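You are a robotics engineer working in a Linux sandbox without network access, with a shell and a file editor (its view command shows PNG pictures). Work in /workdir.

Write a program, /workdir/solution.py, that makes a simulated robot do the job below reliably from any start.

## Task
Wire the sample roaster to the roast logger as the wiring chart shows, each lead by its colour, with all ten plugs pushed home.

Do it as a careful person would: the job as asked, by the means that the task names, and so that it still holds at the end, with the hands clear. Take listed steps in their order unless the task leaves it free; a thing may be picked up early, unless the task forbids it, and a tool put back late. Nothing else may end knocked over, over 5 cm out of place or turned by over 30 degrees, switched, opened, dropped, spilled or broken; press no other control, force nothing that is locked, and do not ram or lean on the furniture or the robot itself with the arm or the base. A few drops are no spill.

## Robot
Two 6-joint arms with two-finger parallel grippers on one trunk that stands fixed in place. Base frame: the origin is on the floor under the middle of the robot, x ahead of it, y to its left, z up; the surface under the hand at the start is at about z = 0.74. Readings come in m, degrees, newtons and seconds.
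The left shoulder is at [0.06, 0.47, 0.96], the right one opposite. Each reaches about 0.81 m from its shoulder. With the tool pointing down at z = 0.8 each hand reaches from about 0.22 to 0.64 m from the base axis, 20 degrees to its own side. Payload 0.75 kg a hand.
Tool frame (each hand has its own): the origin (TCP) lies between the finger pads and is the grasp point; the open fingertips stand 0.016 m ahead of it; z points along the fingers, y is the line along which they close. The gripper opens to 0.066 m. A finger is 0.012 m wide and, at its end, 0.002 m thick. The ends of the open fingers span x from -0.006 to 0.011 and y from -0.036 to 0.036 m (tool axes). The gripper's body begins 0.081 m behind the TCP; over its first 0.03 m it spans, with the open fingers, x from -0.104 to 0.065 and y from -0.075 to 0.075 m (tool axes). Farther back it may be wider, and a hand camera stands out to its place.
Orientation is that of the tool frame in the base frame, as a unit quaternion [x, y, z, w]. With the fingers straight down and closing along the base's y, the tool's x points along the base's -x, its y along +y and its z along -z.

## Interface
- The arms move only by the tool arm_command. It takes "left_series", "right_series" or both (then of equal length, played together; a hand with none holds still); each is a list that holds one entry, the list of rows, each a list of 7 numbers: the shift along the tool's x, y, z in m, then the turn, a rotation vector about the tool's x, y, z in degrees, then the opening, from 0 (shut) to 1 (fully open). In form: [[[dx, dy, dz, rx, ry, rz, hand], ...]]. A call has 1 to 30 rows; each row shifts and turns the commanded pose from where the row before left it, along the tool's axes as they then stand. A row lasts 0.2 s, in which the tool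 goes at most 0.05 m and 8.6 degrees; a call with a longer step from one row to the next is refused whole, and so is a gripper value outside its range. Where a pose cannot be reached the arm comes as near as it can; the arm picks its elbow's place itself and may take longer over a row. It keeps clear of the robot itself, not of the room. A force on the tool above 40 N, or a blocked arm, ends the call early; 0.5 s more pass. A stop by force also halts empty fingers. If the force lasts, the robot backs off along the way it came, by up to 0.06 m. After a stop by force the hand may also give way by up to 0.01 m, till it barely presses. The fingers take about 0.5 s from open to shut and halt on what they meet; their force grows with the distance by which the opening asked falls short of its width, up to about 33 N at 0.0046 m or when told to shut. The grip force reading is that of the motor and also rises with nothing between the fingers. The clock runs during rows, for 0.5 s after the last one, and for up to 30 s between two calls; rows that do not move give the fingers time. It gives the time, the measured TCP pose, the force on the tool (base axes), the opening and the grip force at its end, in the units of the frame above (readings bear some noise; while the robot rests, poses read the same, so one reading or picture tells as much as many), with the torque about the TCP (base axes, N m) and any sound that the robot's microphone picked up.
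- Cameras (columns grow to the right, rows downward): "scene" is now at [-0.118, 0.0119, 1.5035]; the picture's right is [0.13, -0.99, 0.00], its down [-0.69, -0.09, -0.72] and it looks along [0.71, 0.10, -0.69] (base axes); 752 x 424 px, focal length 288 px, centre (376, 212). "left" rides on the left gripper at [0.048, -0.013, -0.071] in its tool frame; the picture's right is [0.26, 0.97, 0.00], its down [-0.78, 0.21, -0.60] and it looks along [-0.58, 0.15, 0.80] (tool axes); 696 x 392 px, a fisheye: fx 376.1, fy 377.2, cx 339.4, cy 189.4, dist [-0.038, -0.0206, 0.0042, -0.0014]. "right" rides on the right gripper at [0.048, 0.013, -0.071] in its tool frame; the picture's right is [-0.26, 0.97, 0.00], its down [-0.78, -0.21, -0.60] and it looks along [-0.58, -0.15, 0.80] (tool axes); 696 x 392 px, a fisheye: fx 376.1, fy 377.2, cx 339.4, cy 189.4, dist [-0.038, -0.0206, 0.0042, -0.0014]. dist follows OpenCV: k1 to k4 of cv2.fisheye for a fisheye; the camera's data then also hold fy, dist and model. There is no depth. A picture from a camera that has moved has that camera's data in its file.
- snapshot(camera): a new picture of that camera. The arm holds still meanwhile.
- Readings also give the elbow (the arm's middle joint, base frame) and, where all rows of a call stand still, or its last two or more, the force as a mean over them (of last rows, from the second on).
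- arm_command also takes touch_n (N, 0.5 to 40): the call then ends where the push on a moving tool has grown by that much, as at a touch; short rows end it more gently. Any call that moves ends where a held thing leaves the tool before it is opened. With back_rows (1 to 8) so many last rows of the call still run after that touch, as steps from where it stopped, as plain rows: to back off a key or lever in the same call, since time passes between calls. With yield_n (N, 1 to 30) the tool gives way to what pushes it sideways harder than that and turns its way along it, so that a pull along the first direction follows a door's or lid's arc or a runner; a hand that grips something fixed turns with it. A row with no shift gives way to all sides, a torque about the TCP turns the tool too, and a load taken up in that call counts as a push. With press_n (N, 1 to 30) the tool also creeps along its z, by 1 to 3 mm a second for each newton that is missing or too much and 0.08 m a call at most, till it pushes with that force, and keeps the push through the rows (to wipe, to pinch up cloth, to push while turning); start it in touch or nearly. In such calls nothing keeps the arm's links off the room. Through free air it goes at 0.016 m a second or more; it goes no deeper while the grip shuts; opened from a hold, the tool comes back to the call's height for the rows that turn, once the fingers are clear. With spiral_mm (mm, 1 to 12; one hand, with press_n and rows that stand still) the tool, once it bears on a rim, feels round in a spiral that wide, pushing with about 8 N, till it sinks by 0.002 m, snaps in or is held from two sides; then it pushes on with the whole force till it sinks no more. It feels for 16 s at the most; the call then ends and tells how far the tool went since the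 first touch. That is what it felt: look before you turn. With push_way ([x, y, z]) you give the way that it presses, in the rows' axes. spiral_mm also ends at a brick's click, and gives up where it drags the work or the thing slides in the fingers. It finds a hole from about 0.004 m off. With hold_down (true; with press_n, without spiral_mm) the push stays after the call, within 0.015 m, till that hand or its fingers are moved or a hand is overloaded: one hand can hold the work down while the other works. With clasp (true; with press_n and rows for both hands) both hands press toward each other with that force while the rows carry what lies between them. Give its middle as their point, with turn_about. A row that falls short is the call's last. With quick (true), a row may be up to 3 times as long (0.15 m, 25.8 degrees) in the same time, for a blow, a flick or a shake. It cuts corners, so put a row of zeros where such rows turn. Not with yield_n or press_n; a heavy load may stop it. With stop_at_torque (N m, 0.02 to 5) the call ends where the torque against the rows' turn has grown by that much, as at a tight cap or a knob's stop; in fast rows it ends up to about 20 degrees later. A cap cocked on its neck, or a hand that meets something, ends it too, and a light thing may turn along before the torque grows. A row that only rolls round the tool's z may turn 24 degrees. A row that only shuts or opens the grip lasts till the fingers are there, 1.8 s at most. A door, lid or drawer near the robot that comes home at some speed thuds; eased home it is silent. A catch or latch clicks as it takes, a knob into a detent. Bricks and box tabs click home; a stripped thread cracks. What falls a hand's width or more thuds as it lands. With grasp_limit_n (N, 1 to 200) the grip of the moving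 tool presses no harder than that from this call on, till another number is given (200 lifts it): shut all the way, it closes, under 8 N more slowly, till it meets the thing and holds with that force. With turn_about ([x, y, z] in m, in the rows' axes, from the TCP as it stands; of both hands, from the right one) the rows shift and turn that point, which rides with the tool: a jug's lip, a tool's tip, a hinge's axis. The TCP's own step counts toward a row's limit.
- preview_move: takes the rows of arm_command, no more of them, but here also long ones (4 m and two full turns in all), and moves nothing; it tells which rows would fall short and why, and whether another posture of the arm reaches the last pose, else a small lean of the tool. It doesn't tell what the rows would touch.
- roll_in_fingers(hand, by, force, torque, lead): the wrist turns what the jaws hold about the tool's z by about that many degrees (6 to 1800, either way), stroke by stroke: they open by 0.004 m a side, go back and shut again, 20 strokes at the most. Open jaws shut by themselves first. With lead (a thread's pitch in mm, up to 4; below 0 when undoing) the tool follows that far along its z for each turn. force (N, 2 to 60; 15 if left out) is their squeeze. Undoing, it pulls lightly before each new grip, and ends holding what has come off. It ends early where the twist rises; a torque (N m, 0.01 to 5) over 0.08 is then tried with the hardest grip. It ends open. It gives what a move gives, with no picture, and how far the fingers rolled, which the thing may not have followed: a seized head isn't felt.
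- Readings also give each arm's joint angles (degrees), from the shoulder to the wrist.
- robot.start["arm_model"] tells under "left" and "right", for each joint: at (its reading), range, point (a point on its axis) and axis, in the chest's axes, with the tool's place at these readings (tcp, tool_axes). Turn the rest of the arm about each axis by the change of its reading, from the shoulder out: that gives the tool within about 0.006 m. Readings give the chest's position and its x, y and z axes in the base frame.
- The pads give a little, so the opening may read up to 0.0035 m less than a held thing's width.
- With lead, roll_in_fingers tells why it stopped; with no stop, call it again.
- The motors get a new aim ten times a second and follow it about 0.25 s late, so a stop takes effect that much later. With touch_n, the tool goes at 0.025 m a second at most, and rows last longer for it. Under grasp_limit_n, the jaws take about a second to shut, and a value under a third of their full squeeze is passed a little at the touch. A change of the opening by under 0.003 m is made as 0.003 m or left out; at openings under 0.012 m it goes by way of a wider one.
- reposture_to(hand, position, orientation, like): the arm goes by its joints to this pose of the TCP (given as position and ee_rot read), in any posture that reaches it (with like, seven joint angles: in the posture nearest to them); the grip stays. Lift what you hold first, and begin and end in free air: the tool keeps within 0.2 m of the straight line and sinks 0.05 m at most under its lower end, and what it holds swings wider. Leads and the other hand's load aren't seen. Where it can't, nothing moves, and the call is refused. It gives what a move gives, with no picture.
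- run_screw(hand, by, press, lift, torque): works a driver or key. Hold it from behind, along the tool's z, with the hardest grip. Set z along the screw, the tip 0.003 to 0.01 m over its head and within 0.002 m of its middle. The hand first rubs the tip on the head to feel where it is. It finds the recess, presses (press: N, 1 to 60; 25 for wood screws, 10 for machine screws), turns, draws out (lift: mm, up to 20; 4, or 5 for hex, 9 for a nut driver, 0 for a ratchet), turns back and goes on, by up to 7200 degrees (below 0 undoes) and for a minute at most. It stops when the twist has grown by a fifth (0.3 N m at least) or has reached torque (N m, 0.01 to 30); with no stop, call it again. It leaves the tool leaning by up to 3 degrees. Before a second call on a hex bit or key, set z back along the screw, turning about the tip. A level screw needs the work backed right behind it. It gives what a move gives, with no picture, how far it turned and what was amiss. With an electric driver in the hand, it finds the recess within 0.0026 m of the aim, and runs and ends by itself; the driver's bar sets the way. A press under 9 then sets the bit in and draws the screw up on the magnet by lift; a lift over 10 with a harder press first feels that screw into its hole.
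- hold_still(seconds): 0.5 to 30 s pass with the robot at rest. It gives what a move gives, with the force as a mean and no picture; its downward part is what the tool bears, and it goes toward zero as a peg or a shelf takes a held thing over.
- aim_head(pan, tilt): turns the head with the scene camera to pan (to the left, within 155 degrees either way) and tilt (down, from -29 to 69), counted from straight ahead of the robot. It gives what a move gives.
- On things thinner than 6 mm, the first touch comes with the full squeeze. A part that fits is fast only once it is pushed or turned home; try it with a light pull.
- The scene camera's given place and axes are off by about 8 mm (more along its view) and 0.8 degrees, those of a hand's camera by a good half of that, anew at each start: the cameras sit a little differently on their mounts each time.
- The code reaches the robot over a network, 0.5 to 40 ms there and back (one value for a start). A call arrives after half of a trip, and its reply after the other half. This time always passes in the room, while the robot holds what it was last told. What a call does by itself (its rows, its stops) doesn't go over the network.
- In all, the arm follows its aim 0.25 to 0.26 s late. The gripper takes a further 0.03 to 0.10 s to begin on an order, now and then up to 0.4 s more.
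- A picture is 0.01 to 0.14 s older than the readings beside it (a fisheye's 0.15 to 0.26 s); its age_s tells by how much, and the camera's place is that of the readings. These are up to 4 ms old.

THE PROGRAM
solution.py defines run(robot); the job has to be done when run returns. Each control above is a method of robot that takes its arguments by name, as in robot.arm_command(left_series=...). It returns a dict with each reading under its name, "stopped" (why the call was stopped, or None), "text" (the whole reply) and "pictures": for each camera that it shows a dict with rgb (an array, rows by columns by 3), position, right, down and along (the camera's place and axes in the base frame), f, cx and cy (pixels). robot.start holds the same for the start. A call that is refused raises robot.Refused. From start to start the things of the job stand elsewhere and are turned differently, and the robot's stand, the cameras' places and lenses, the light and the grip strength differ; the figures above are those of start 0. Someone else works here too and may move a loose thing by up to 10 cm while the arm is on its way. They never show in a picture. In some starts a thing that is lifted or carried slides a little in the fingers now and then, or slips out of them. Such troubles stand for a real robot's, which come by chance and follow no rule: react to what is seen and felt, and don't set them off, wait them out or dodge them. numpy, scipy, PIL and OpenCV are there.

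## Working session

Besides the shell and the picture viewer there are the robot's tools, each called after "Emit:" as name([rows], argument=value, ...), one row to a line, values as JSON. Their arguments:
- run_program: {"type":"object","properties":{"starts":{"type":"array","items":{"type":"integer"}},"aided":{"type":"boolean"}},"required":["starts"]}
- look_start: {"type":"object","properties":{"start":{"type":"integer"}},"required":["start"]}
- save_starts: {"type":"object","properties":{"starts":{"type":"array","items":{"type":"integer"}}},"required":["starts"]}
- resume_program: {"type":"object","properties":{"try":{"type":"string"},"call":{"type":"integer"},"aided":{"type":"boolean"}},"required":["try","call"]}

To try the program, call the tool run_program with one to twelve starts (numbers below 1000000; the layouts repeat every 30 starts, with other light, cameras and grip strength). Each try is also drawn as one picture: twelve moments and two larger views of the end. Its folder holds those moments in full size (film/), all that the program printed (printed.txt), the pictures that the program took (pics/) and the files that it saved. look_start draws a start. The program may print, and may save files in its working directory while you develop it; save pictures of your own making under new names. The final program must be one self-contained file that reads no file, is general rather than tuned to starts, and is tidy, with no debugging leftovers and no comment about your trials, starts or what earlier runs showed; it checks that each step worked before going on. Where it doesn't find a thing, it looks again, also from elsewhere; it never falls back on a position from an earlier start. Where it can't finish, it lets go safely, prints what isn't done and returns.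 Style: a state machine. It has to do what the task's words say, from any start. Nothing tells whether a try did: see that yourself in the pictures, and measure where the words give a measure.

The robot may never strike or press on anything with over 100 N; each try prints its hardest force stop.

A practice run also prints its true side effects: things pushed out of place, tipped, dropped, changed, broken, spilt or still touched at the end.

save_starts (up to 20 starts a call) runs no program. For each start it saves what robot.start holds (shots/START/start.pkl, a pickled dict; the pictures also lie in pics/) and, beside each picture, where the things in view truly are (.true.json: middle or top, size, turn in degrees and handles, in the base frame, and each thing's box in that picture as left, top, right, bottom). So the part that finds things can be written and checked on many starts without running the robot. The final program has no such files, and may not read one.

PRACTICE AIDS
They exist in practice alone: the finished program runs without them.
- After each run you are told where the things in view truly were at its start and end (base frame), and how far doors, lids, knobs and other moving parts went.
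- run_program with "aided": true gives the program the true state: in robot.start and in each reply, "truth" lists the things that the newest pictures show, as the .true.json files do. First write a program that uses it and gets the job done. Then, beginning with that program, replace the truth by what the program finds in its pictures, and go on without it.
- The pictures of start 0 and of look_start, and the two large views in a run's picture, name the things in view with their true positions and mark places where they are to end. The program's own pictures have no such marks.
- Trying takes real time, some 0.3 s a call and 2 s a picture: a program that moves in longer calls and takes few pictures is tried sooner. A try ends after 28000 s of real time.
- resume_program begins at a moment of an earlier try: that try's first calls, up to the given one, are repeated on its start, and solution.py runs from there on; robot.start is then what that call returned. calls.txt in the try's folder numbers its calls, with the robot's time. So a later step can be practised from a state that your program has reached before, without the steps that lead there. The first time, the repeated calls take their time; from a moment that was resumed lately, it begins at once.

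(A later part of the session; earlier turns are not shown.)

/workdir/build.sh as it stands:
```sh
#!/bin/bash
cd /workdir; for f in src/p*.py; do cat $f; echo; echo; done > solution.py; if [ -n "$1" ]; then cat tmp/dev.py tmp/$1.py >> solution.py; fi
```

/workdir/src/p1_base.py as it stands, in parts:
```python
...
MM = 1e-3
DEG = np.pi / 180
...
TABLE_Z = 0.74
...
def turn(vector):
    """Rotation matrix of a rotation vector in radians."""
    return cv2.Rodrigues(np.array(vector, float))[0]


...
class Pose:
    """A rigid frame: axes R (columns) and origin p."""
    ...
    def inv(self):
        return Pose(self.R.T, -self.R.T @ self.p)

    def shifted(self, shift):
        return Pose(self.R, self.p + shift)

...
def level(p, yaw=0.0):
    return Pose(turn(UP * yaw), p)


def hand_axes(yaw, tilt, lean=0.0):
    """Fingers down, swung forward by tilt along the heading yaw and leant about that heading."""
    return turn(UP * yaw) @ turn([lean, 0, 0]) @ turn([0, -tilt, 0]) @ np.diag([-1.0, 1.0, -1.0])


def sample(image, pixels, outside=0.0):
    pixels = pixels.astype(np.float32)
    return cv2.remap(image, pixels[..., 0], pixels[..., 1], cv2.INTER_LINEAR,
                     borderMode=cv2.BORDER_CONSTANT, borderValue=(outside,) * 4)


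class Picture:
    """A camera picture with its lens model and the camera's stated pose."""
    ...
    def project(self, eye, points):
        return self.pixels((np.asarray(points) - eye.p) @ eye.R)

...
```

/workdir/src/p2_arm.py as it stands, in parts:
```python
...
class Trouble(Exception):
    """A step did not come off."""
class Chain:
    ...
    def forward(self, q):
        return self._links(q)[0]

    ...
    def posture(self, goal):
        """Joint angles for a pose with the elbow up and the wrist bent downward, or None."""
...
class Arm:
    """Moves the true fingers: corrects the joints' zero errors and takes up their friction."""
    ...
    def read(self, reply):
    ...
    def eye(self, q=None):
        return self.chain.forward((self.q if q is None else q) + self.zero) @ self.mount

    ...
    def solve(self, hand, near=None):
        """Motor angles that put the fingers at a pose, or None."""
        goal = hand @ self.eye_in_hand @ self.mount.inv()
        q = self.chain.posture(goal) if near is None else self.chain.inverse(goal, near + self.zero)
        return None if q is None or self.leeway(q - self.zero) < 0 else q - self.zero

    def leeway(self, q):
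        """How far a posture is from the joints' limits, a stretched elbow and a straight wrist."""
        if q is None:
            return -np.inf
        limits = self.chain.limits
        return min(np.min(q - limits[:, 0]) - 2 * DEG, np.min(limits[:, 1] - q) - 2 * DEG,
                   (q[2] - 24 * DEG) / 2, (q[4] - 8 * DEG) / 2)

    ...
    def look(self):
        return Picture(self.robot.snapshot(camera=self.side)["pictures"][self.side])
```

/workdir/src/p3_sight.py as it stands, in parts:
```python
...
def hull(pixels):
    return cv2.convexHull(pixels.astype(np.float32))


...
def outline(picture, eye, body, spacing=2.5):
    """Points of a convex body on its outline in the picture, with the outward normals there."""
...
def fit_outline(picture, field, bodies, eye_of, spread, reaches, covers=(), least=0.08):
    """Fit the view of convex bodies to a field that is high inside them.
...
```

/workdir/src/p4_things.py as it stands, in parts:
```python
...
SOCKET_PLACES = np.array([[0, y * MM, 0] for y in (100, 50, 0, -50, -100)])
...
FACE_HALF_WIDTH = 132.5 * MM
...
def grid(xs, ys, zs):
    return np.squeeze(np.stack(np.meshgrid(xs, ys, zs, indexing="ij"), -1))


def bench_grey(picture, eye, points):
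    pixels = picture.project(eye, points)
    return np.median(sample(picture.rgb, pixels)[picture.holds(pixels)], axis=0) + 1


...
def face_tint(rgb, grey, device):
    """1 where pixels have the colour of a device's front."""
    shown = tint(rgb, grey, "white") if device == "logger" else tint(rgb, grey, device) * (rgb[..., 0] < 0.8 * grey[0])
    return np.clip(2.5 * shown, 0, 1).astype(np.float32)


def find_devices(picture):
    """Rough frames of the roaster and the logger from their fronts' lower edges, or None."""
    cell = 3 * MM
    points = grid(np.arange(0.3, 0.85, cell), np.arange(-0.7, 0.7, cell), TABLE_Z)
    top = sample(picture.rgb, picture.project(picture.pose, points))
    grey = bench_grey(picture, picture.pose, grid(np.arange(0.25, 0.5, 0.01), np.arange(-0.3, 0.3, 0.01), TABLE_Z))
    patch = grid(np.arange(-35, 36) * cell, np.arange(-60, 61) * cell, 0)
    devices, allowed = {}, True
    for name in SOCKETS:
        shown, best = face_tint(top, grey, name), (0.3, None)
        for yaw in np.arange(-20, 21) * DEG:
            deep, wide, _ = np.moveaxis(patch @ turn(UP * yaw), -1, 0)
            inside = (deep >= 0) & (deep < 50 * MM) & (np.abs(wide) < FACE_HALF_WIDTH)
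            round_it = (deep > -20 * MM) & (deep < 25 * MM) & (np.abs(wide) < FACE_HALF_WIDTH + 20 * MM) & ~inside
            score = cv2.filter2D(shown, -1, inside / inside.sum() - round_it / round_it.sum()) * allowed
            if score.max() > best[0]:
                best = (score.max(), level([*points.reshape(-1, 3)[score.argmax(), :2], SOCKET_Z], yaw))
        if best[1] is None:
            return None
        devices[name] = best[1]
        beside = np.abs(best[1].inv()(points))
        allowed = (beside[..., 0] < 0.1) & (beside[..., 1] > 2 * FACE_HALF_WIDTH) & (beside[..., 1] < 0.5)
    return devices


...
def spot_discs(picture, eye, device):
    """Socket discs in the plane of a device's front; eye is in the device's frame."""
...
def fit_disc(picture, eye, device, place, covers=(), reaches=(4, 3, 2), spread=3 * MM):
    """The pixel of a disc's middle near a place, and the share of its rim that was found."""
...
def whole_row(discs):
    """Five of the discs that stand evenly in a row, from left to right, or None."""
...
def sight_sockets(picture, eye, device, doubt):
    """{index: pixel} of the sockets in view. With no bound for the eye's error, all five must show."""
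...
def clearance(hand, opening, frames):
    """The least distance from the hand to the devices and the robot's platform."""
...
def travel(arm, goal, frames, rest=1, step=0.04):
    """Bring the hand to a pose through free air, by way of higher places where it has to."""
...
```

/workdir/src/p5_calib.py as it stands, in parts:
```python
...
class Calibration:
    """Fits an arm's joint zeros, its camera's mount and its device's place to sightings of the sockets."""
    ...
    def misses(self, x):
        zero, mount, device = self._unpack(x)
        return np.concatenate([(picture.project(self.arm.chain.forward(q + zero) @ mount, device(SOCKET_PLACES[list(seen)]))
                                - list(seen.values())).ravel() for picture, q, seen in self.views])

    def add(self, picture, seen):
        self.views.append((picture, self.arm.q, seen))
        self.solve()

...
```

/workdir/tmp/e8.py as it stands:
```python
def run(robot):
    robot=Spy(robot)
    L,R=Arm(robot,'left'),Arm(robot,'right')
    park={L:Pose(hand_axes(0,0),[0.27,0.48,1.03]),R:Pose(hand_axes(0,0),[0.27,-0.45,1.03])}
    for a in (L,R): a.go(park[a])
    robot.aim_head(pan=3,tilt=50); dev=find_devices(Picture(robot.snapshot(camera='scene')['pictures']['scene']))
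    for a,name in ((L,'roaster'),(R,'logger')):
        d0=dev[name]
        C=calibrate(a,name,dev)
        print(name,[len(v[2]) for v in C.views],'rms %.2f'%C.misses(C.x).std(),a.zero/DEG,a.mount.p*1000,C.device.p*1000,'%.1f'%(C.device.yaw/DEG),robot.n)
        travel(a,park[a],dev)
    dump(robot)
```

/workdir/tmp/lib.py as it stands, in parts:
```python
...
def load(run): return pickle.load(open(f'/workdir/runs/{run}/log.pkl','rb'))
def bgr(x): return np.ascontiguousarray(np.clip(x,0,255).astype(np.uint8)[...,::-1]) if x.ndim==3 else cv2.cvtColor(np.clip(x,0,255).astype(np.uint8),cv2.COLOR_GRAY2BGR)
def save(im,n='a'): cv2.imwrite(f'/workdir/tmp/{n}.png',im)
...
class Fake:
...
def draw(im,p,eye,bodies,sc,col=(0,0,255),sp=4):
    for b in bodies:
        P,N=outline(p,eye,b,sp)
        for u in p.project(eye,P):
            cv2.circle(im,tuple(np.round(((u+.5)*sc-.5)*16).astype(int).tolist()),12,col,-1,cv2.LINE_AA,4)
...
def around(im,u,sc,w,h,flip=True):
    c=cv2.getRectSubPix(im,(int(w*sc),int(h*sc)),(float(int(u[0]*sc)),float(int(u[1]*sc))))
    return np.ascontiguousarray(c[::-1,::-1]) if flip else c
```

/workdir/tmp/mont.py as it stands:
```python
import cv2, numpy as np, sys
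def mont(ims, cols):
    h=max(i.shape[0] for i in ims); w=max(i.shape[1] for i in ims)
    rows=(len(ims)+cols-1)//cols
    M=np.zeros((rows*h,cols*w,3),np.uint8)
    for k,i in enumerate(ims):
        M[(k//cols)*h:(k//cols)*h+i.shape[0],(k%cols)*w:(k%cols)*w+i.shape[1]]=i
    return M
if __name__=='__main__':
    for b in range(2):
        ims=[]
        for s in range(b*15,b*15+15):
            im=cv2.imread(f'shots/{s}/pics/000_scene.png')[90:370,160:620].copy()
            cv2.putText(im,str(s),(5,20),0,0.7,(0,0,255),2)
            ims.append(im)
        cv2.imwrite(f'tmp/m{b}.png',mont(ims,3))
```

View /workdir/tmp/a.png

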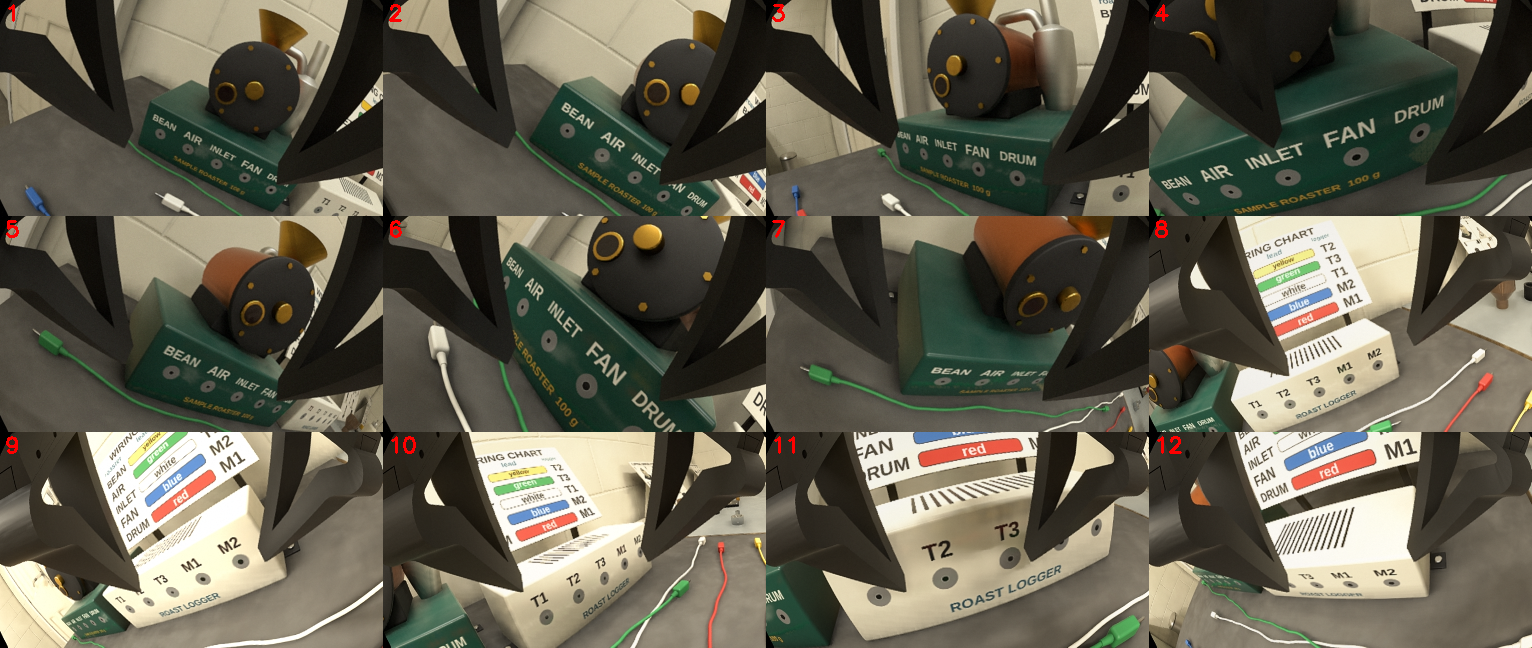

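```bash
cd /workdir && cat > tmp/an22.py <<'E'
from lib import *
def replay(run,verbose=True):
    D=load(run); L=D['log']; dev=find_devices(Picture(L[0]['pic'])); out={}
    for side,name in (('left','roaster'),('right','logger')):
        a=Arm(Fake(D),side); C=Calibration(a,dev[name])
        for i,l in enumerate(L):
            if l['cam']!=side: continue
            a.read(l['read']); p=Picture(l['pic']); eye=C.device.inv()@a.eye()
            seen=sight_sockets(p,eye,name,0.02 if C.views else None)
            if verbose: print(i,list(seen),[(np.round(d[1:]*1000)).astype(int).tolist() for d in spot_discs(p,eye,name)])
            if len(seen)>=2: C.add(p,seen)
        m=C.misses(C.x).reshape(-1,2); k=0
        for v in C.views:
            n=len(v[2]); 
            if verbose: print('  ',(v[1]/DEG).round(),m[k:k+n].round(1).tolist())
            k+=n
        print(name,'rms %.2f'%m.std(),a.zero/DEG,a.mount.p*1000,C.device.p*1000,'%.1f'%(C.device.yaw/DEG),C.x/C.spread)
        out[side]=(a,C)
    return D,out
if __name__=='__main__': replay(sys.argv[1])
E
cd tmp && python3 an22.py 016_start13
```

```text
1 [0, 1, 2, 3, 4] [[90, 22], [-112, -3], [-8, 10], [-60, 3], [42, 16], [43, -100]]
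2 [0, 1, 2, 3] [[-6, 11], [92, 10], [-55, 12], [43, 10]]
3 [0, 1, 2, 3, 4] [[-10, -2], [-107, -2], [39, -2], [87, -2], [-58, -2]]
4 [0, 1, 2, 3, 4] [[-46, 4], [3, 5], [52, 5], [101, 5], [-96, 4]]
5 [0, 1, 2, 3, 4] [[52, 1], [101, 1], [2, 1], [-47, 1], [-96, 1]]
6 [1, 2, 3] [[52, -1], [-48, -1], [2, -1]]
7 [0, 1, 2, 3] [[46, -4], [97, -4], [-5, -4], [-119, 99], [-55, -4], [40, 19], [-44, 19]]
   [ 53.  -5. 130. -43.  34.  89.] [[-0.3, 0.2], [-0.5, -0.0], [-0.3, 0.1], [-0.2, -0.1], [-0.1, -0.2]]
   [  34.    5.  144. -161.   18. -163.] [[0.6, 0.1], [0.6, -0.3], [0.7, -0.1], [0.9, -0.3]]
   [ 63.  60.  39. -45.  98.  86.] [[0.6, -0.0], [0.5, -0.0], [0.4, -0.4], [0.3, -0.4], [-0.0, -0.9]]
   [ 44.  39.  76. -25.  58.  20.] [[-0.5, -0.3], [-0.2, -0.1], [0.3, -0.0], [0.4, 0.2], [0.2, 0.3]]
   [  1.  11. 133.  83.  40. -96.] [[-1.0, -0.9], [-0.9, -0.5], [-0.7, -0.1], [-0.7, 0.1], [-0.6, 0.4]]
   [ 53.  37.  96. -74.  43. 144.] [[-0.1, 0.9], [-0.4, 0.2], [-0.5, -0.1]]
   [  5.  21.  95.  29.  67. -39.] [[0.5, 1.5], [0.1, 1.7], [-0.1, 1.8], [11.5, -11.7]]
roaster rms 2.15 [-0.12  0.16  0.04  3.21 -2.24  2.37] [ 35.45  -6.56 -61.92] [539.34 185.97 781.87] -0.6 [-0.25  0.31  0.08  1.29 -0.9   0.95 -0.24  0.46 -0.24 -2.28  1.26  1.7   0.08 -0.37 -0.43 -0.82]
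8 [0, 1, 2, 3, 4] [[-21, -7], [-72, -3], [145, -19], [88, -15], [32, -11]]
9 [1, 2, 3] [[10, 5], [-125, 7], [-34, 6], [-79, 6], [52, 4], [186, 84], [-68, 72]]
10 [0, 1, 2] [[55, 2], [99, 2], [11, 2], [-30, 3], [36, 69], [-117, 99]]
11 [1, 2, 4] [[-97, 10], [43, 11], [-5, 11]]
12 [] [[-115, 30], [-74, 34], [-34, 37]]
13 [] [[-69, -25], [-14, -26], [-125, -23], [12, 55], [-106, 59]]
14 [4] [[-56, 20], [-104, 18], [-9, 22]]
15 [0, 1, 2, 3, 4] [[-39, 6], [7, 5], [102, 2], [-84, 7], [54, 3]]
16 [3] [[-61, -7], [-200, 87]]
17 [2, 3, 4] [[-47, -13], [-102, -14], [8, -13]]
18 [3, 4] [[-94, 9], [-47, 10]]
   [ 60.   6. 116. -43.  39.  92.] [[-0.1, 0.2], [-0.6, 1.0], [-0.6, 1.5], [-0.4, 1.9], [0.5, 1.9]]
   [ 17.  15. 130.  97.  27. -95.] [[-1.0, -3.9], [-11.8, -0.2], [-25.1, 5.3]]
   [ 67.  61.  36. -43.  84. 100.] [[2.8, 1.2], [0.8, 1.2], [0.0, 0.6]]
   [ 49.  42.  77. -30.  40.  66.] [[0.5, -6.7], [-0.7, -4.5], [0.3, -1.6]]
   [ 50.  40.  59. -22.  82.  47.] [[2.9, -0.3], [2.6, -0.5], [1.9, -0.8], [0.7, -0.9], [-0.8, -0.8]]
   [ 44.  28. 109. -81.  19.  75.] [[0.2, 0.3], [-0.1, 2.3], [0.4, 4.5]]
   [ 44.  23.  86. -21.  59.  16.] [[-0.8, -9.5], [-2.1, -8.8]]
logger rms 4.74 [-0.18 -0.85 -0.21  0.73  1.54  2.42] [ 55.96  15.94 -56.54] [ 536.22 -109.39  781.94] 2.4 [-0.37 -1.69 -0.41  0.29  0.62  0.97  4.09 -5.07  0.2   1.94  0.5   3.05 -0.23  0.29 -0.19  1.22]
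```

```bash
cd /workdir && python3 - <<'E'
import sys; sys.path.insert(0,'tmp')
import cv2,numpy as np
from mont import mont
ims=[cv2.imread(f'runs/016_start0/pics/{n}_right.png')[::-1,::-1] for n in ('028','030','032','035')]
cv2.imwrite('tmp/a.png',cv2.resize(mont([np.ascontiguousarray(i) for i in ims],2),None,fx=.8,fy=.8))
E
```

```text
(no output)
```

View /workdir/tmp/a.png

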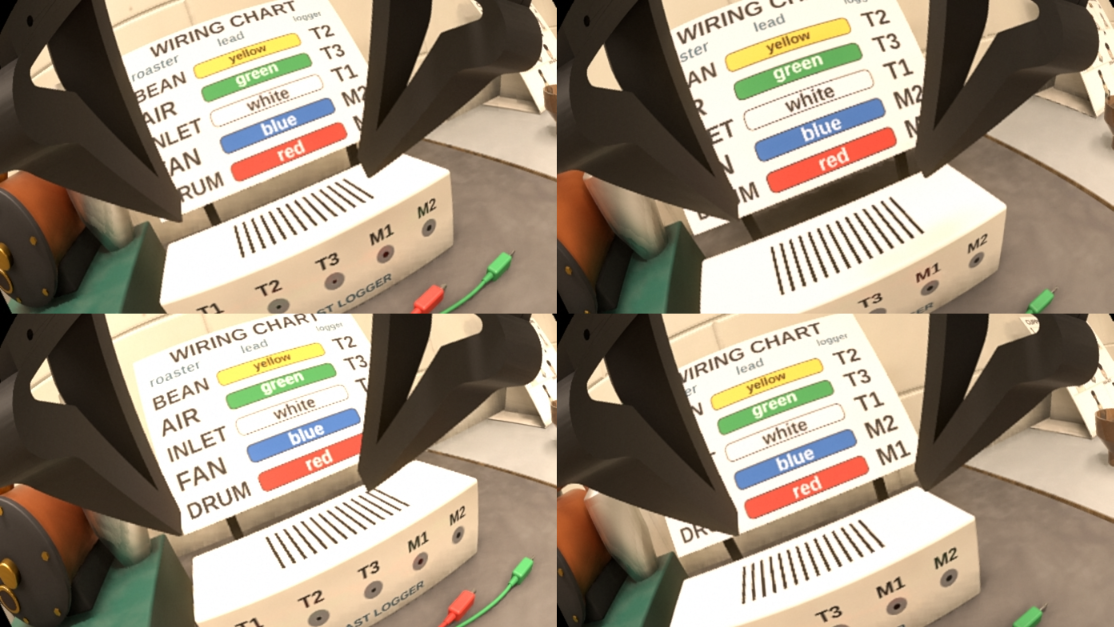

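```bash
cd /workdir && cat > src/p5_calib.py <<'E'
# ---------------------------------------------------------------- an arm's own errors

def finger(side, opening):
    """The last stretch of one finger as a convex body in the hand's frame."""
    corners = np.array([[-5.2, 0, 16], [5.2, 0, 16], [-8.1, 0, -8], [8.1, 0, -8], [-10, 10.5, -8], [10, 10.5, -8]])
    return (corners * MM + [0, opening / 2 + 0.55 * MM, 0]) * [1, side, 1]


class Calibration:
    """Fits an arm's joint zeros, its camera's mount and its device's place to sightings of the sockets."""

    SPREAD = np.r_[np.array([0.5, 0.5, 0.5, 3, 3, 3]) * DEG, [0.5 * DEG] * 3, [5 * MM] * 3,
                   30 * MM, 30 * MM, 0.3 * MM, 2 * DEG]

    def __init__(self, arm, rough_device):
        self.arm, self.rough_device, self.device = arm, rough_device, rough_device
        self.x, self.covariance, self.views = np.zeros(len(self.SPREAD)), None, []

    def _unpack(self, x):
        x, mount = x * self.SPREAD, self.arm.stated_mount
        return (x[:6], Pose(turn(x[6:9]) @ mount.R, mount.p + x[9:12]),
                level(self.rough_device.p + x[12:15], self.rough_device.yaw + x[15]))

    def _eye(self, x, q):
        zero, mount, device = self._unpack(x)
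        return device.inv() @ self.arm.chain.forward(q + zero) @ mount

    def misses(self, x):
        return np.concatenate([picture.project(self._eye(x, q), SOCKET_PLACES[list(seen)]) - list(seen.values())
                               for picture, q, seen in self.views])

    def add(self, picture, seen):
        def residuals(x):
            misses = self.misses(x).ravel() / 0.8
            return np.r_[misses / (1 + (misses / 2) ** 2) ** 0.35, x]

        self.views.append((picture, self.arm.q, seen))
        rough = least_squares(lambda x: np.r_[self.misses(x).ravel() / 2, x], self.x, method="lm")
        fine = least_squares(residuals, rough.x, method="lm")
        self.x, self.covariance = fine.x, np.linalg.inv(fine.jac.T @ fine.jac)
        self.arm.zero, self.arm.mount, self.device = self._unpack(self.x)
        self.arm.eye_in_hand = self.arm.mount

    def doubt(self, q):
        """How far the sockets may show from where they are expected in a posture."""
        places = np.array([self._eye(self.x + step, q).inv().p for step in [0, *1e-3 * np.eye(len(self.x))]])
        J = (places[1:] - places[0]).T / 1e-3
        return np.sqrt(np.trace(J @ self.covariance @ J.T))


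def viewpoint(arm, point, axes, distance, below=22 * DEG):
    """The hand's pose from which a point shows a little below the fingertips."""
    return Pose(axes, point - axes @ (arm.mount.p * [1, 0, 1] + distance * np.array([-np.sin(below), 0, np.cos(below)])))


def calibrate(arm, name, frames):
    """Look at a device's sockets from many sides; updates the arm and the device's frame."""
    fit = Calibration(arm, frames[name])

    def views(points, headings, tilts, leans, distance, below, room):
        for point, *angles in itertools.product(points, headings, tilts, leans):
            hand = fit.device @ viewpoint(arm, point, hand_axes(*np.radians(angles)), distance, below)
            q = arm.solve(hand) if clearance(hand, arm.opening, frames) > room else None
            if arm.leeway(q) > 5 * DEG and abs(q[3]) < 90 * DEG:
                yield hand, q

    def look_from(hand):
        try:
            travel(arm, hand, frames, rest=2)
        except Trouble:
            return
        picture = arm.look()
        seen = sight_sockets(picture, fit.device.inv() @ arm.eye(), name, 0.02 if fit.views else None)
        if len(seen) >= (3 if fit.views else 5):
            fit.add(picture, seen)
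            frames[name] = fit.device

    aims = np.array([[0, 0, 0], [0, 0, -35], [0, 40, 0], [0, -40, 0], [0, 0, 35], [0, 0, -70]]) * MM
    for tilt in (33, 22):
        for hand, _ in views(aims, [0], [tilt], [0], 0.37, 25 * DEG, 0.06):
            if not fit.views:
                look_from(hand)
    if not fit.views:
        raise Trouble(f"the sockets of the {name} were not found")
    tried = []
    while len(fit.views) < 7 and len(tried) < 10:
        distance = 0.16 if len(fit.views) in (4, 6) else 0.25
        choice = [(fit.doubt(q), hand, q) for hand, q in views(SOCKET_PLACES[[2]], (-35, -15, 0, 15, 35), (15, 30, 42),
                                                               (-20, 0, 20), distance, 22 * DEG, 0.025)
                  if all(np.abs(q - other).max() > 10 * DEG for other in tried)]
        if not choice:
            break
        _, hand, q = max(choice, key=lambda view: view[0] if view[0] < 9 * MM else -view[0])
        print('   doubt %.1f' % (_ * 1000), (q / DEG).round())
        tried.append(q)
        look_from(hand)
    return fit
E
./build.sh e8
```

```text
(no output)
```

Emit:
run_program(starts=[0,13,5], aided=true)

```text
start 0: the program crashed; ended at 58 s after 36 calls; force stops 0; side effects: none; picture: runs/017_start0/film.png
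truly, at the start (base frame, m): yellow lead middle [0.346, 0.24, 0.743]; yellow plug middle [0.366, 0.542, 0.747], turned -4.0 degrees; yellow plug middle [0.326, -0.063, 0.747], turned -4.0 degrees; green lead middle [0.491, 0.148, 0.743]; green plug middle [0.513, 0.45, 0.747], turned -4.0 degrees; green plug middle [0.471, -0.154, 0.747], turned 1.0 degrees; white lead middle [0.294, 0.078, 0.743]; white plug middle [0.288, 0.377, 0.747], turned -3.0 degrees; white plug middle [0.301, -0.221, 0.747], turned -1.0 degrees; blue lead middle [0.289, 0.075, 0.744]; blue plug middle [0.33, 0.371, 0.747], turned -8.0 degrees; blue plug middle [0.246, -0.221, 0.747], turned -7.0 degrees; red lead middle [0.451, 0.22, 0.743]; red plug middle [0.413, 0.519, 0.747], turned 7.0 degrees; red plug middle [0.492, -0.078, 0.747], turned 11.0 degrees
truly, at the end (base frame, m): yellow lead middle [0.346, 0.24, 0.743]; yellow plug middle [0.366, 0.542, 0.747], turned -4.0 degrees; yellow plug middle [0.326, -0.063, 0.747], turned -4.0 degrees; green lead middle [0.491, 0.148, 0.743]; green plug middle [0.513, 0.45, 0.747], turned -4.0 degrees; green plug middle [0.471, -0.154, 0.747], turned 1.0 degrees; white lead middle [0.294, 0.078, 0.743]; white plug middle [0.288, 0.377, 0.747], turned -3.0 degrees; white plug middle [0.301, -0.221, 0.747], turned -1.0 degrees; blue lead middle [0.289, 0.075, 0.744]; blue plug middle [0.33, 0.371, 0.747], turned -8.0 degrees; blue plug middle [0.246, -0.221, 0.747], turned -7.0 degrees; red lead middle [0.451, 0.22, 0.743]; red plug middle [0.413, 0.519, 0.747], turned 7.0 degrees; red plug middle [0.492, -0.078, 0.747], turned 11.0 degrees
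   doubt 9.0 [ 28.   1. 120.  -6.  32.  75.]
   doubt 8.1 [ 42.   2. 139. -77.  27. 117.]
   doubt 3.3 [ 48.  38.  71. -29.  85.  87.]
   doubt 1.7 [ 34.  19. 117. -54.  30.  64.]
   doubt 1.1 [ -7.   9. 121.  50.  46. -66.]
   doubt 0.7 [ 33.  18. 119. -58.  23. 130.]
roaster [5, 4, 5, 5, 4, 5, 3] rms 0.43 [ 0.04  0.75 -0.33 -2.79  1.96 -2.36] [ 39.2  -14.25 -67.73] [531.71 305.02 782.11] 1.3 23
Traceback (most recent call last):
  File "solution.py", line 791, in run
    C=calibrate(a,name,dev)
  File "solution.py", line 737, in calibrate
    raise Trouble(f"the sockets of the {name} were not found")
<run_path>.Trouble: the sockets of the logger were not found

start 13: the program ran to its end; ended at 72 s after 34 calls; force stops 0; side effects: none; picture: runs/017_start13/film.png
truly, at the start (base frame, m): yellow lead middle [0.302, -0.051, 0.743]; yellow plug middle [0.281, 0.252, 0.747], turned 4.0 degrees; yellow plug middle [0.323, -0.353, 0.747], turned 4.0 degrees; green lead middle [0.499, 0.127, 0.743]; green plug middle [0.547, 0.426, 0.747], turned -9.0 degrees; green plug middle [0.449, -0.171, 0.747], turned -12.0 degrees; white lead middle [0.462, -0.077, 0.743]; white plug middle [0.457, 0.226, 0.747], turned 1.0 degrees; white plug middle [0.464, -0.379, 0.747], turned 1.0 degrees; blue lead middle [0.279, 0.074, 0.744]; blue plug middle [0.329, 0.358, 0.747], turned -4.0 degrees; blue plug middle [0.271, -0.2, 0.747], turned 30.0 degrees; red lead middle [0.372, -0.035, 0.743]; red plug middle [0.333, 0.263, 0.747], turned 7.0 degrees; red plug middle [0.411, -0.333, 0.747], turned 7.0 degrees
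truly, at the end (base frame, m): yellow lead middle [0.302, -0.051, 0.743]; yellow plug middle [0.281, 0.252, 0.747], turned 4.0 degrees; yellow plug middle [0.323, -0.353, 0.747], turned 4.0 degrees; green lead middle [0.499, 0.127, 0.743]; green plug middle [0.547, 0.426, 0.747], turned -9.0 degrees; green plug middle [0.449, -0.171, 0.747], turned -12.0 degrees; white lead middle [0.462, -0.077, 0.743]; white plug middle [0.457, 0.226, 0.747], turned 1.0 degrees; white plug middle [0.464, -0.379, 0.747], turned 1.0 degrees; blue lead middle [0.279, 0.074, 0.744]; blue plug middle [0.329, 0.358, 0.747], turned -4.0 degrees; blue plug middle [0.271, -0.2, 0.747], turned 30.0 degrees; red lead middle [0.372, -0.035, 0.743]; red plug middle [0.333, 0.263, 0.747], turned 7.0 degrees; red plug middle [0.411, -0.333, 0.747], turned 7.0 degrees; new ring burr middle [0.376, -0.55, 0.751], turned -90.0 degrees
   doubt 8.7 [ 47.   8. 122. -52.  33.  42.]
   doubt 7.9 [ 58.  15. 125. -82.  37. 144.]
   doubt 4.7 [ 61.  59.  42. -44. 102.  86.]
   doubt 1.9 [ 37.  26.  98. -18.  36.  82.]
   doubt 0.9 [ 10.  11. 132.  82.  34. -95.]
   doubt 0.8 [ 41.  30.  90. -31.  52.  17.]
roaster [5, 5, 5, 4, 3, 4, 4] rms 0.29 [-0.12  0.07  0.08  3.39 -2.35  2.13] [ 36.54  -7.35 -61.19] [539.1  184.93 781.98] -0.7 18
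   doubt 8.9 [ 63.  24. 109. -69.  37. 134.]
   doubt 8.7 [37. 21. 88.  0. 52. -3.]
   doubt 3.3 [ 50.  47.  44. -14.  85.  80.]
   doubt 1.8 [ 57.  54.  58. -47.  72.  75.]
   doubt 1.2 [ 53.  15. 125. -85.  23.  81.]
   doubt 0.9 [ 46.  30.  98. -41.  22.  95.]
logger [5, 4, 4, 4, 3, 4, 3] rms 0.32 [-0.    0.49 -0.68 -0.67  4.16  5.45] [ 52.84  16.26 -73.47] [ 527.43 -118.17  782.06] -0.4 33

start 5: the program ran to its end; ended at 79 s after 40 calls; force stops 0; side effects: none; picture: runs/017_start5/film.png
truly, at the start (base frame, m): yellow lead middle [0.339, -0.041, 0.743]; yellow plug middle [0.316, 0.262, 0.747], turned 4.0 degrees; yellow plug middle [0.362, -0.343, 0.747], turned 4.0 degrees; green lead middle [0.442, -0.069, 0.743]; green plug middle [0.422, 0.234, 0.747], turned 4.0 degrees; green plug middle [0.463, -0.371, 0.747], turned 4.0 degrees; white lead middle [0.389, -0.041, 0.743]; white plug middle [0.375, 0.262, 0.747], turned 3.0 degrees; white plug middle [0.403, -0.344, 0.747], turned 3.0 degrees; blue lead middle [0.294, 0.108, 0.743]; blue plug middle [0.257, 0.406, 0.747], turned 7.0 degrees; blue plug middle [0.331, -0.191, 0.747], turned 7.0 degrees; red lead middle [0.486, 0.114, 0.743]; red plug middle [0.484, 0.415, 0.747], turned 0.0 degrees; red plug middle [0.488, -0.187, 0.747], turned 0.0 degrees
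truly, at the end (base frame, m): yellow lead middle [0.339, -0.041, 0.743]; yellow plug middle [0.316, 0.262, 0.747], turned 4.0 degrees; yellow plug middle [0.362, -0.343, 0.747], turned 4.0 degrees; green lead middle [0.442, -0.069, 0.743]; green plug middle [0.422, 0.234, 0.747], turned 4.0 degrees; green plug middle [0.463, -0.371, 0.747], turned 4.0 degrees; white lead middle [0.389, -0.041, 0.743]; white plug middle [0.375, 0.262, 0.747], turned 3.0 degrees; white plug middle [0.403, -0.344, 0.747], turned 3.0 degrees; blue lead middle [0.294, 0.108, 0.743]; blue plug middle [0.257, 0.406, 0.747], turned 7.0 degrees; blue plug middle [0.331, -0.191, 0.747], turned 7.0 degrees; red lead middle [0.486, 0.114, 0.743]; red plug middle [0.484, 0.415, 0.747], turned 0.0 degrees; red plug middle [0.488, -0.187, 0.747], turned 0.0 degrees; new ring burr middle [0.376, -0.55, 0.751], turned -90.0 degrees
   doubt 8.7 [ 60.  27. 103. -58.  53. 141.]
   doubt 8.4 [34. 17. 96. -6. 54. 22.]
   doubt 4.3 [  9.  12. 130.  86.  32. -93.]
   doubt 1.4 [ 46.  30. 109. -76.  36.  86.]
   doubt 1.3 [ 59.  60.  41. -40. 100.  85.]
   doubt 0.8 [ 43.  32.  93. -36.  45.  81.]
roaster [5, 4, 4, 5, 3, 4, 4] rms 0.48 [-0.05  0.49 -0.34 -0.87 -0.42  1.42] [ 44.37 -14.28 -76.92] [539.7  198.51 782.06] 0.5 24
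   doubt 9.0 [ 53.  19. 106. -46.  40.  40.]
   doubt 8.9 [ 36.  12. 116.  19.  19.   5.]
   doubt 4.0 [ 64.  55.  46. -42.  88. 100.]
   doubt 1.6 [ 51.  34.  99. -73.  34. 129.]
   doubt 0.9 [ 23.  27.  83.  24.  63. -24.]
   doubt 0.7 [ 47.  31. 105. -84.  24.  74.]
logger [5, 5, 4, 5, 3, 4, 4] rms 0.28 [ 0.01 -0.    0.31  0.93 -1.3   3.67] [ 50.26  10.85 -69.57] [ 536.92 -111.16  782.01] 0.5 39
```

```bash
cd /workdir && python3 - <<'E'
import sys,glob; sys.path.insert(0,'tmp')
import cv2,numpy as np
from mont import mont
F=sorted(glob.glob('runs/017_start0/pics/*_right.png'))[1:]; print(F)
ims=[cv2.imread(f)[::-1,::-1] for f in F]
cv2.imwrite('tmp/a.png',cv2.resize(mont([np.ascontiguousarray(i) for i in ims],3),None,fx=.7,fy=.7))
E
```

```text
['runs/017_start0/pics/033_right.png', 'runs/017_start0/pics/036_right.png', 'runs/017_start0/pics/038_right.png', 'runs/017_start0/pics/040_right.png', 'runs/017_start0/pics/042_right.png', 'runs/017_start0/pics/045_right.png']
```

View /workdir/tmp/a.png

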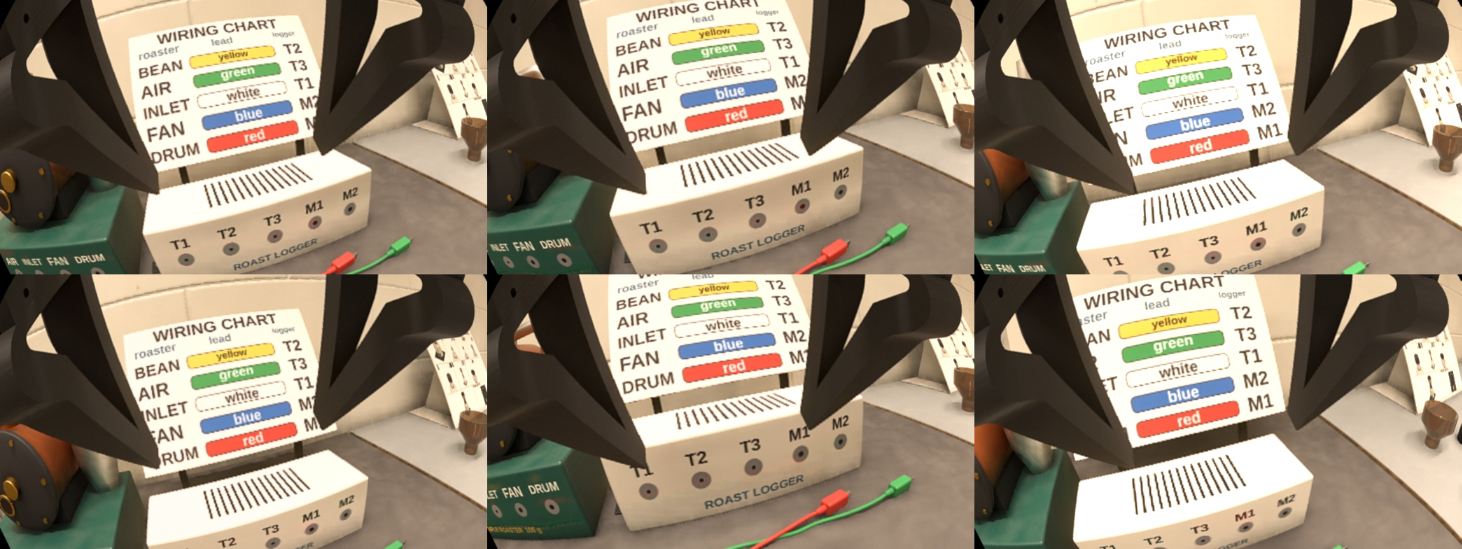

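```bash
cd /workdir && cat >> tmp/lib.py <<'E'
import json
def pic(path):
    d=json.load(open(path.replace('.png','.json'))); d['rgb']=cv2.imread(path)[...,::-1]; return Picture(d)
E
cat > tmp/an23.py <<'E'
from lib import *
R='/workdir/runs/017_start0/pics/'
dev=find_devices(pic(sorted(glob.glob(R+'*_scene.png'))[1])); print({k:(v.p,v.yaw/DEG) for k,v in dev.items()})
for n in ('033','036','042'):
    p=pic(R+n+'_right.png'); eye=dev['logger'].inv()@p.pose
    d=spot_discs(p,eye,'logger'); print(np.array(d)[:,1:].T*1000); row=whole_row(d)
    for x in row or []: print(fit_disc(p,eye,'logger',x))
E
cd tmp; python3 an23.py
```

```text
{'roaster': (array([0.57, 0.31, 0.78]), np.float64(0.0)), 'logger': (array([0.65, 0.01, 0.78]), np.float64(-3.0))}
[[-126.  -52. -200.]
 [-100. -100. -100.]]
[[ 106. -200. -108.]
 [-100.  -88.   43.]]
[[-128. -200.  -53. -109.   88.]
 [ -71.  -71.  -73.   44.   75.]]
```

```bash
cd /workdir && cat > tmp/an23.py <<'E'
from lib import *
R='/workdir/runs/017_start0/pics/'
picture=pic(sorted(glob.glob(R+'*_scene.png'))[1])
cell = 3 * MM
points = grid(np.arange(0.3, 0.85, cell), np.arange(-0.7, 0.7, cell), TABLE_Z)
top = sample(picture.rgb, picture.project(picture.pose, points))
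grey = bench_grey(picture, picture.pose, grid(np.arange(0.25, 0.5, 0.01), np.arange(-0.3, 0.3, 0.01), TABLE_Z)); print(grey)
f=lambda x:np.ascontiguousarray(bgr(x)[::-1,::-1])
print(top[100,230],top[95,230],top[90,230]/grey)
save(np.vstack([cv2.resize(mont([f(top),f(face_tint(top,grey,'logger')*255)],2),(1400,275)),cv2.resize(bgr(picture.rgb),(1400,790))[:500]]))
E
cd tmp; python3 an23.py
```

```text
[98.22 92.69 84.4 ]
[74.3  69.67 58.8 ] [125.79 119.44 102.54] [1.08 1.1  1.07]
```

View /workdir/tmp/a.png

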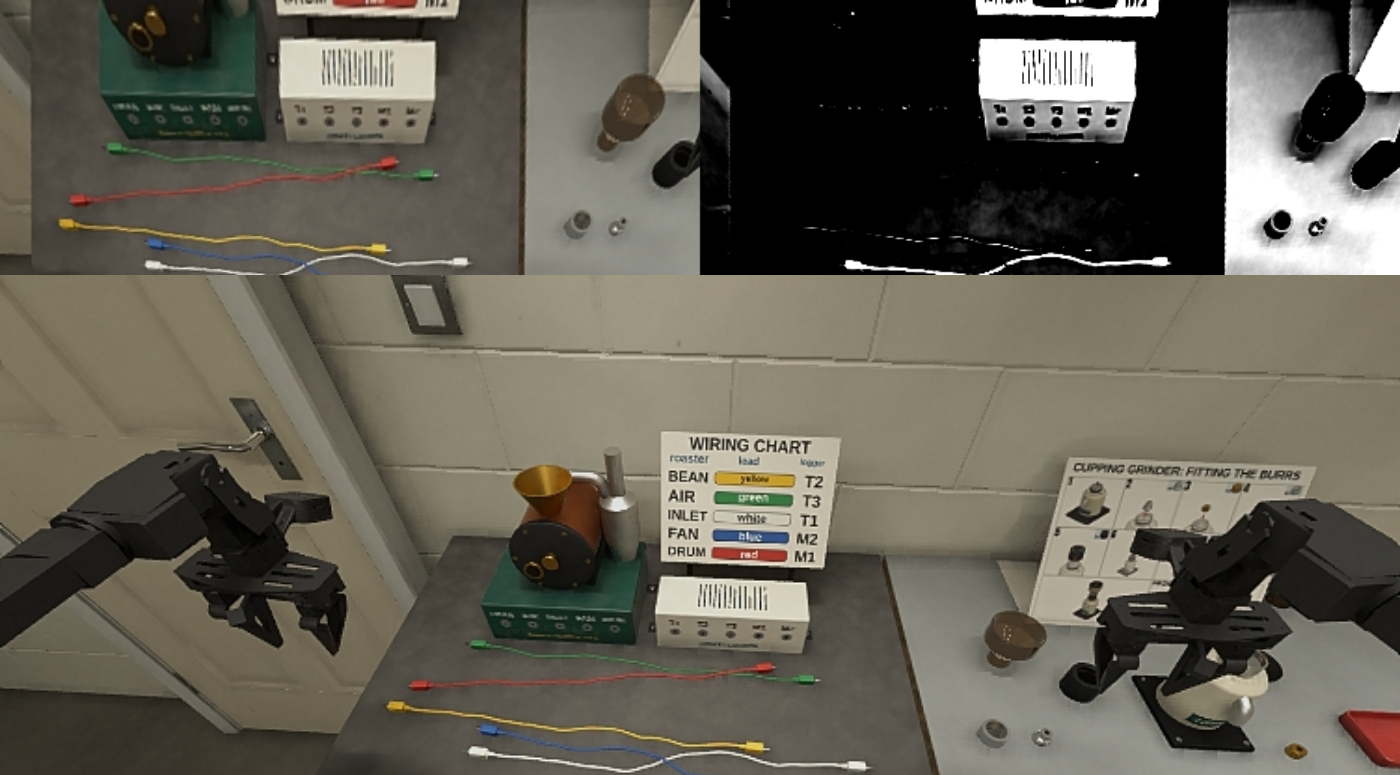

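```bash
cd /workdir && python3 - <<'E'
s=open('src/p4_things.py').read()
a=s.index('            inside = (deep >= 0)'); b=s.index('            if score.max() > best[0]:\n                best = (score.max(), level([*points')
s=s[:a]+'''            across = np.abs(wide) < FACE_HALF_WIDTH
            inside, before = across & (deep >= 0) & (deep < 50 * MM), across & (deep < 0) & (deep > -40 * MM)
            beside = ~across & (np.abs(wide) < FACE_HALF_WIDTH + 20 * MM) & (deep >= 0) & (deep < 25 * MM)
            kernel = inside / inside.sum() - 1.5 * before / before.sum() - 0.5 * beside / beside.sum()
            score = cv2.filter2D(shown, -1, kernel) * allowed
'''+s[b:]
s=s.replace("(0.3, None)\n        for yaw in np.arange(-20, 21)","(0.15, None)\n        for yaw in np.arange(-20, 21)")
s=s.replace('''        beside = np.abs(best[1].inv()(points))
        allowed = (beside[..., 0] < 0.1) & (beside[..., 1] > 2 * FACE_HALF_WIDTH) & (beside[..., 1] < 0.5)''','''        off = np.abs(best[1].inv()(points))
        allowed = (off[..., 0] < 0.1) & (off[..., 1] > 2 * FACE_HALF_WIDTH) & (off[..., 1] < 0.5)''')
open('src/p4_things.py','w').write(s)
E
cat > tmp/an23.py <<'E'
from lib import *
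for d in sorted(glob.glob('/workdir/runs/01[4-7]_start*')):
    F=sorted(glob.glob(d+'/pics/*_scene.png'))
    dev=find_devices(pic(F[1])); print(d[14:],*[np.r_[v.p[:2]*1000,v.yaw/DEG] for v in dev.values()],(dev['roaster'].p-dev['logger'].p)[:2]*1000)
E
cd tmp; python3 an23.py
```

```text
014_start1 [483.  98.   1.] [ 492. -211.    0.] [ -9. 309.]
014_start10 [561. 329.  -7.] [564. -28.   3.] [ -3. 357.]
014_start13 [534. 191.   3.] [ 540. -115.   -1.] [ -6. 306.]
014_start16 [528. 194.  -1.] [ 528. -124.    0.] [  0. 318.]
014_start19 [534. 203.   3.] [ 543. -103.   -1.] [ -9. 306.]
014_start22 [528. 236.   1.] [534. -73.  -1.] [ -6. 309.]
014_start24 [531. 134.   3.] [ 543. -172.   -1.] [-12. 306.]
014_start27 [555. 212.   1.] [ 552. -103.   -1.] [  3. 315.]
014_start29 [543. 116.  -7.] [ 552. -211.   -1.] [ -9. 327.]
014_start3 [537. 257.   4.] [543. -46.  -3.] [ -6. 303.]
014_start5 [525. 215.   1.] [531. -97.   0.] [ -6. 312.]
014_start8 [564. 218.  -7.] [ 564. -118.   -6.] [  0. 336.]
015_start0 [564. 308.   1.] [567. -34.   0.] [ -3. 342.]
015_start27 [555. 209.   1.] [ 552. -100.   -1.] [  3. 309.]
015_start8 [564. 218.  -7.] [ 564. -118.   -6.] [  0. 336.]
016_start0 [564. 308.   1.] [567. -40.   0.] [ -3. 348.]
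016_start13 [534. 191.   3.] [ 540. -115.   -1.] [ -6. 306.]
016_start27 [555. 212.   1.] [ 552. -103.   -1.] [  3. 315.]
016_start8 [564. 215.  -7.] [ 564. -118.   -6.] [  0. 333.]
017_start0 [564. 308.   1.] [567. -31.   0.] [ -3. 339.]
017_start13 [534. 188.   3.] [ 540. -115.   -1.] [ -6. 303.]
017_start5 [525. 215.   1.] [531. -97.   0.] [ -6. 312.]
```

```bash
cd /workdir && cat >> src/p5_calib.py <<'E'


def fit_fingers(pictures, mount, opening):
    """The camera's pose in the hand from the dark fingers, which stand still in all pictures; or None."""
    dark = -np.mean([np.log(picture.rgb[..., 1] + 10) for picture in pictures], 0)
    picture, bodies = pictures[0], [finger(side, opening) for side in (-1, 1)]
    points, normals = map(np.concatenate, zip(*[outline(picture, mount, body) for body in bodies]))
    free = points[:, 2] > -7 * MM
    points, normals, smooth = points[free], normals[free], cv2.GaussianBlur(dark, (0, 0), 1.5)
    steps = np.arange(-8, 8.1, 0.5) * MM
    shifts = grid(steps, steps, steps[::2]).reshape(-1, 3)
    pixels = picture.project(mount, points - shifts[:, None])
    falls = np.clip(sample(smooth, pixels - 2 * normals) - sample(smooth, pixels + 2 * normals), -0.3, 0.3)
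    rough = mount.shifted(shifts[falls.mean(1).argmax()])
    roots = [hull(picture.project(rough, (body + [0, 0, -23 * MM] * (body[:, 2:] > 0)) * [1.5, 1, 1])) for body in bodies]
    x, share = fit_outline(picture, dark, bodies, rough.shifted, np.full(3, 2 * MM), (4, 3, 2), roots)
    return rough.shifted(x), share
E
cat > tmp/an24.py <<'E'
from lib import *
from an22 import replay
ims=[]
for run in sys.argv[1:]:
    D,out=replay(run,False)
    for side,(a,C) in out.items():
        P=[v[0] for v in C.views]
        e,share=fit_fingers(P,a.mount,0.066); print('   ',side,a.mount.p*1000,e.p*1000,share)
        m=np.exp(np.mean([np.log(p.rgb[...,1]+10) for p in P],0)); im=cv2.resize(bgr(255*(m/m.max())**.6),None,fx=3,fy=3,interpolation=cv2.INTER_CUBIC)
        B=[finger(s,0.066) for s in (-1,1)]
        draw(im,P[0],e,B,3)
        for s in (-1,1): ims.append(around(im,P[0].project(e,np.array([0,s*.036,.004])),3,120,110))
save(mont(ims,4))
E
cd tmp; python3 an24.py 017_start13 017_start5 016_start27 | grep -v rms
```

```text
Traceback (most recent call last):
  File "/workdir/tmp/an24.py", line 5, in <module>
    D,out=replay(run,False)
          ~~~~~~^^^^^^^^^^^
  File "/workdir/tmp/an22.py", line 17, in replay
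    print(name,'rms %.2f'%m.std(),a.zero/DEG,a.mount.p*1000,C.device.p*1000,'%.1f'%(C.device.yaw/DEG),C.x/C.spread)
                                                                                                          ^^^^^^^^
AttributeError: 'Calibration' object has no attribute 'spread'
```

View /workdir/tmp/a.png

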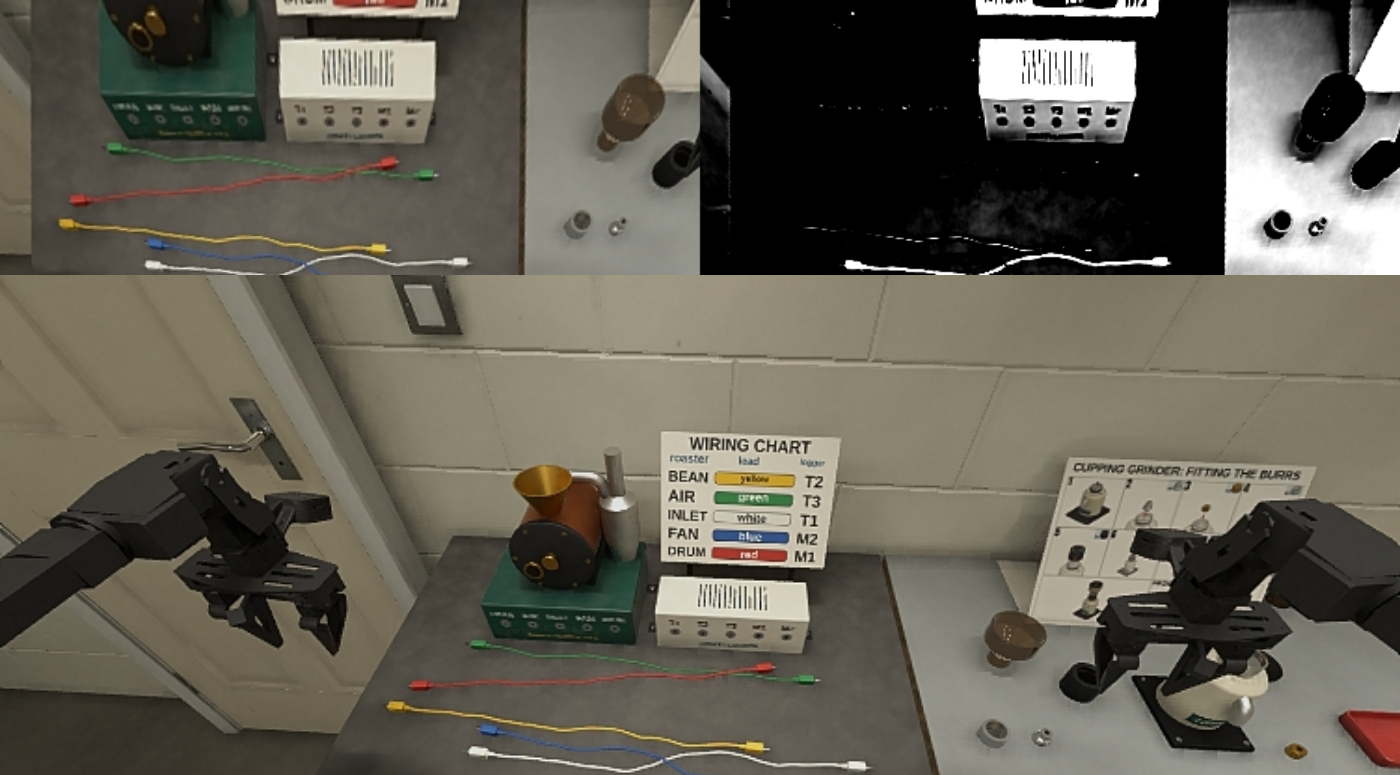

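```bash
cd /workdir/tmp && sed -i 's#,C.x/C.spread)#)#' an22.py && python3 an24.py 017_start13 017_start5 016_start27 | grep -v rms
```

```text
    left [ 36.57  -7.34 -61.2 ] [ 33.94  -7.45 -63.45] 0.5317073170731708
    right [ 52.83  16.26 -73.48] [ 49.66  16.7  -76.04] 0.7352941176470589
    left [ 44.37 -14.28 -76.91] [ 41.55 -13.82 -78.17] 0.5696969696969697
    right [ 50.26  10.85 -69.57] [ 46.83  10.67 -71.4 ] 0.888
    left [ 50.22 -15.28 -73.67] [ 47.13 -14.9  -74.2 ] 0.4678362573099415
    right [ 41.57  15.89 -68.58] [ 38.93  16.15 -69.6 ] 0.5489130434782609
```

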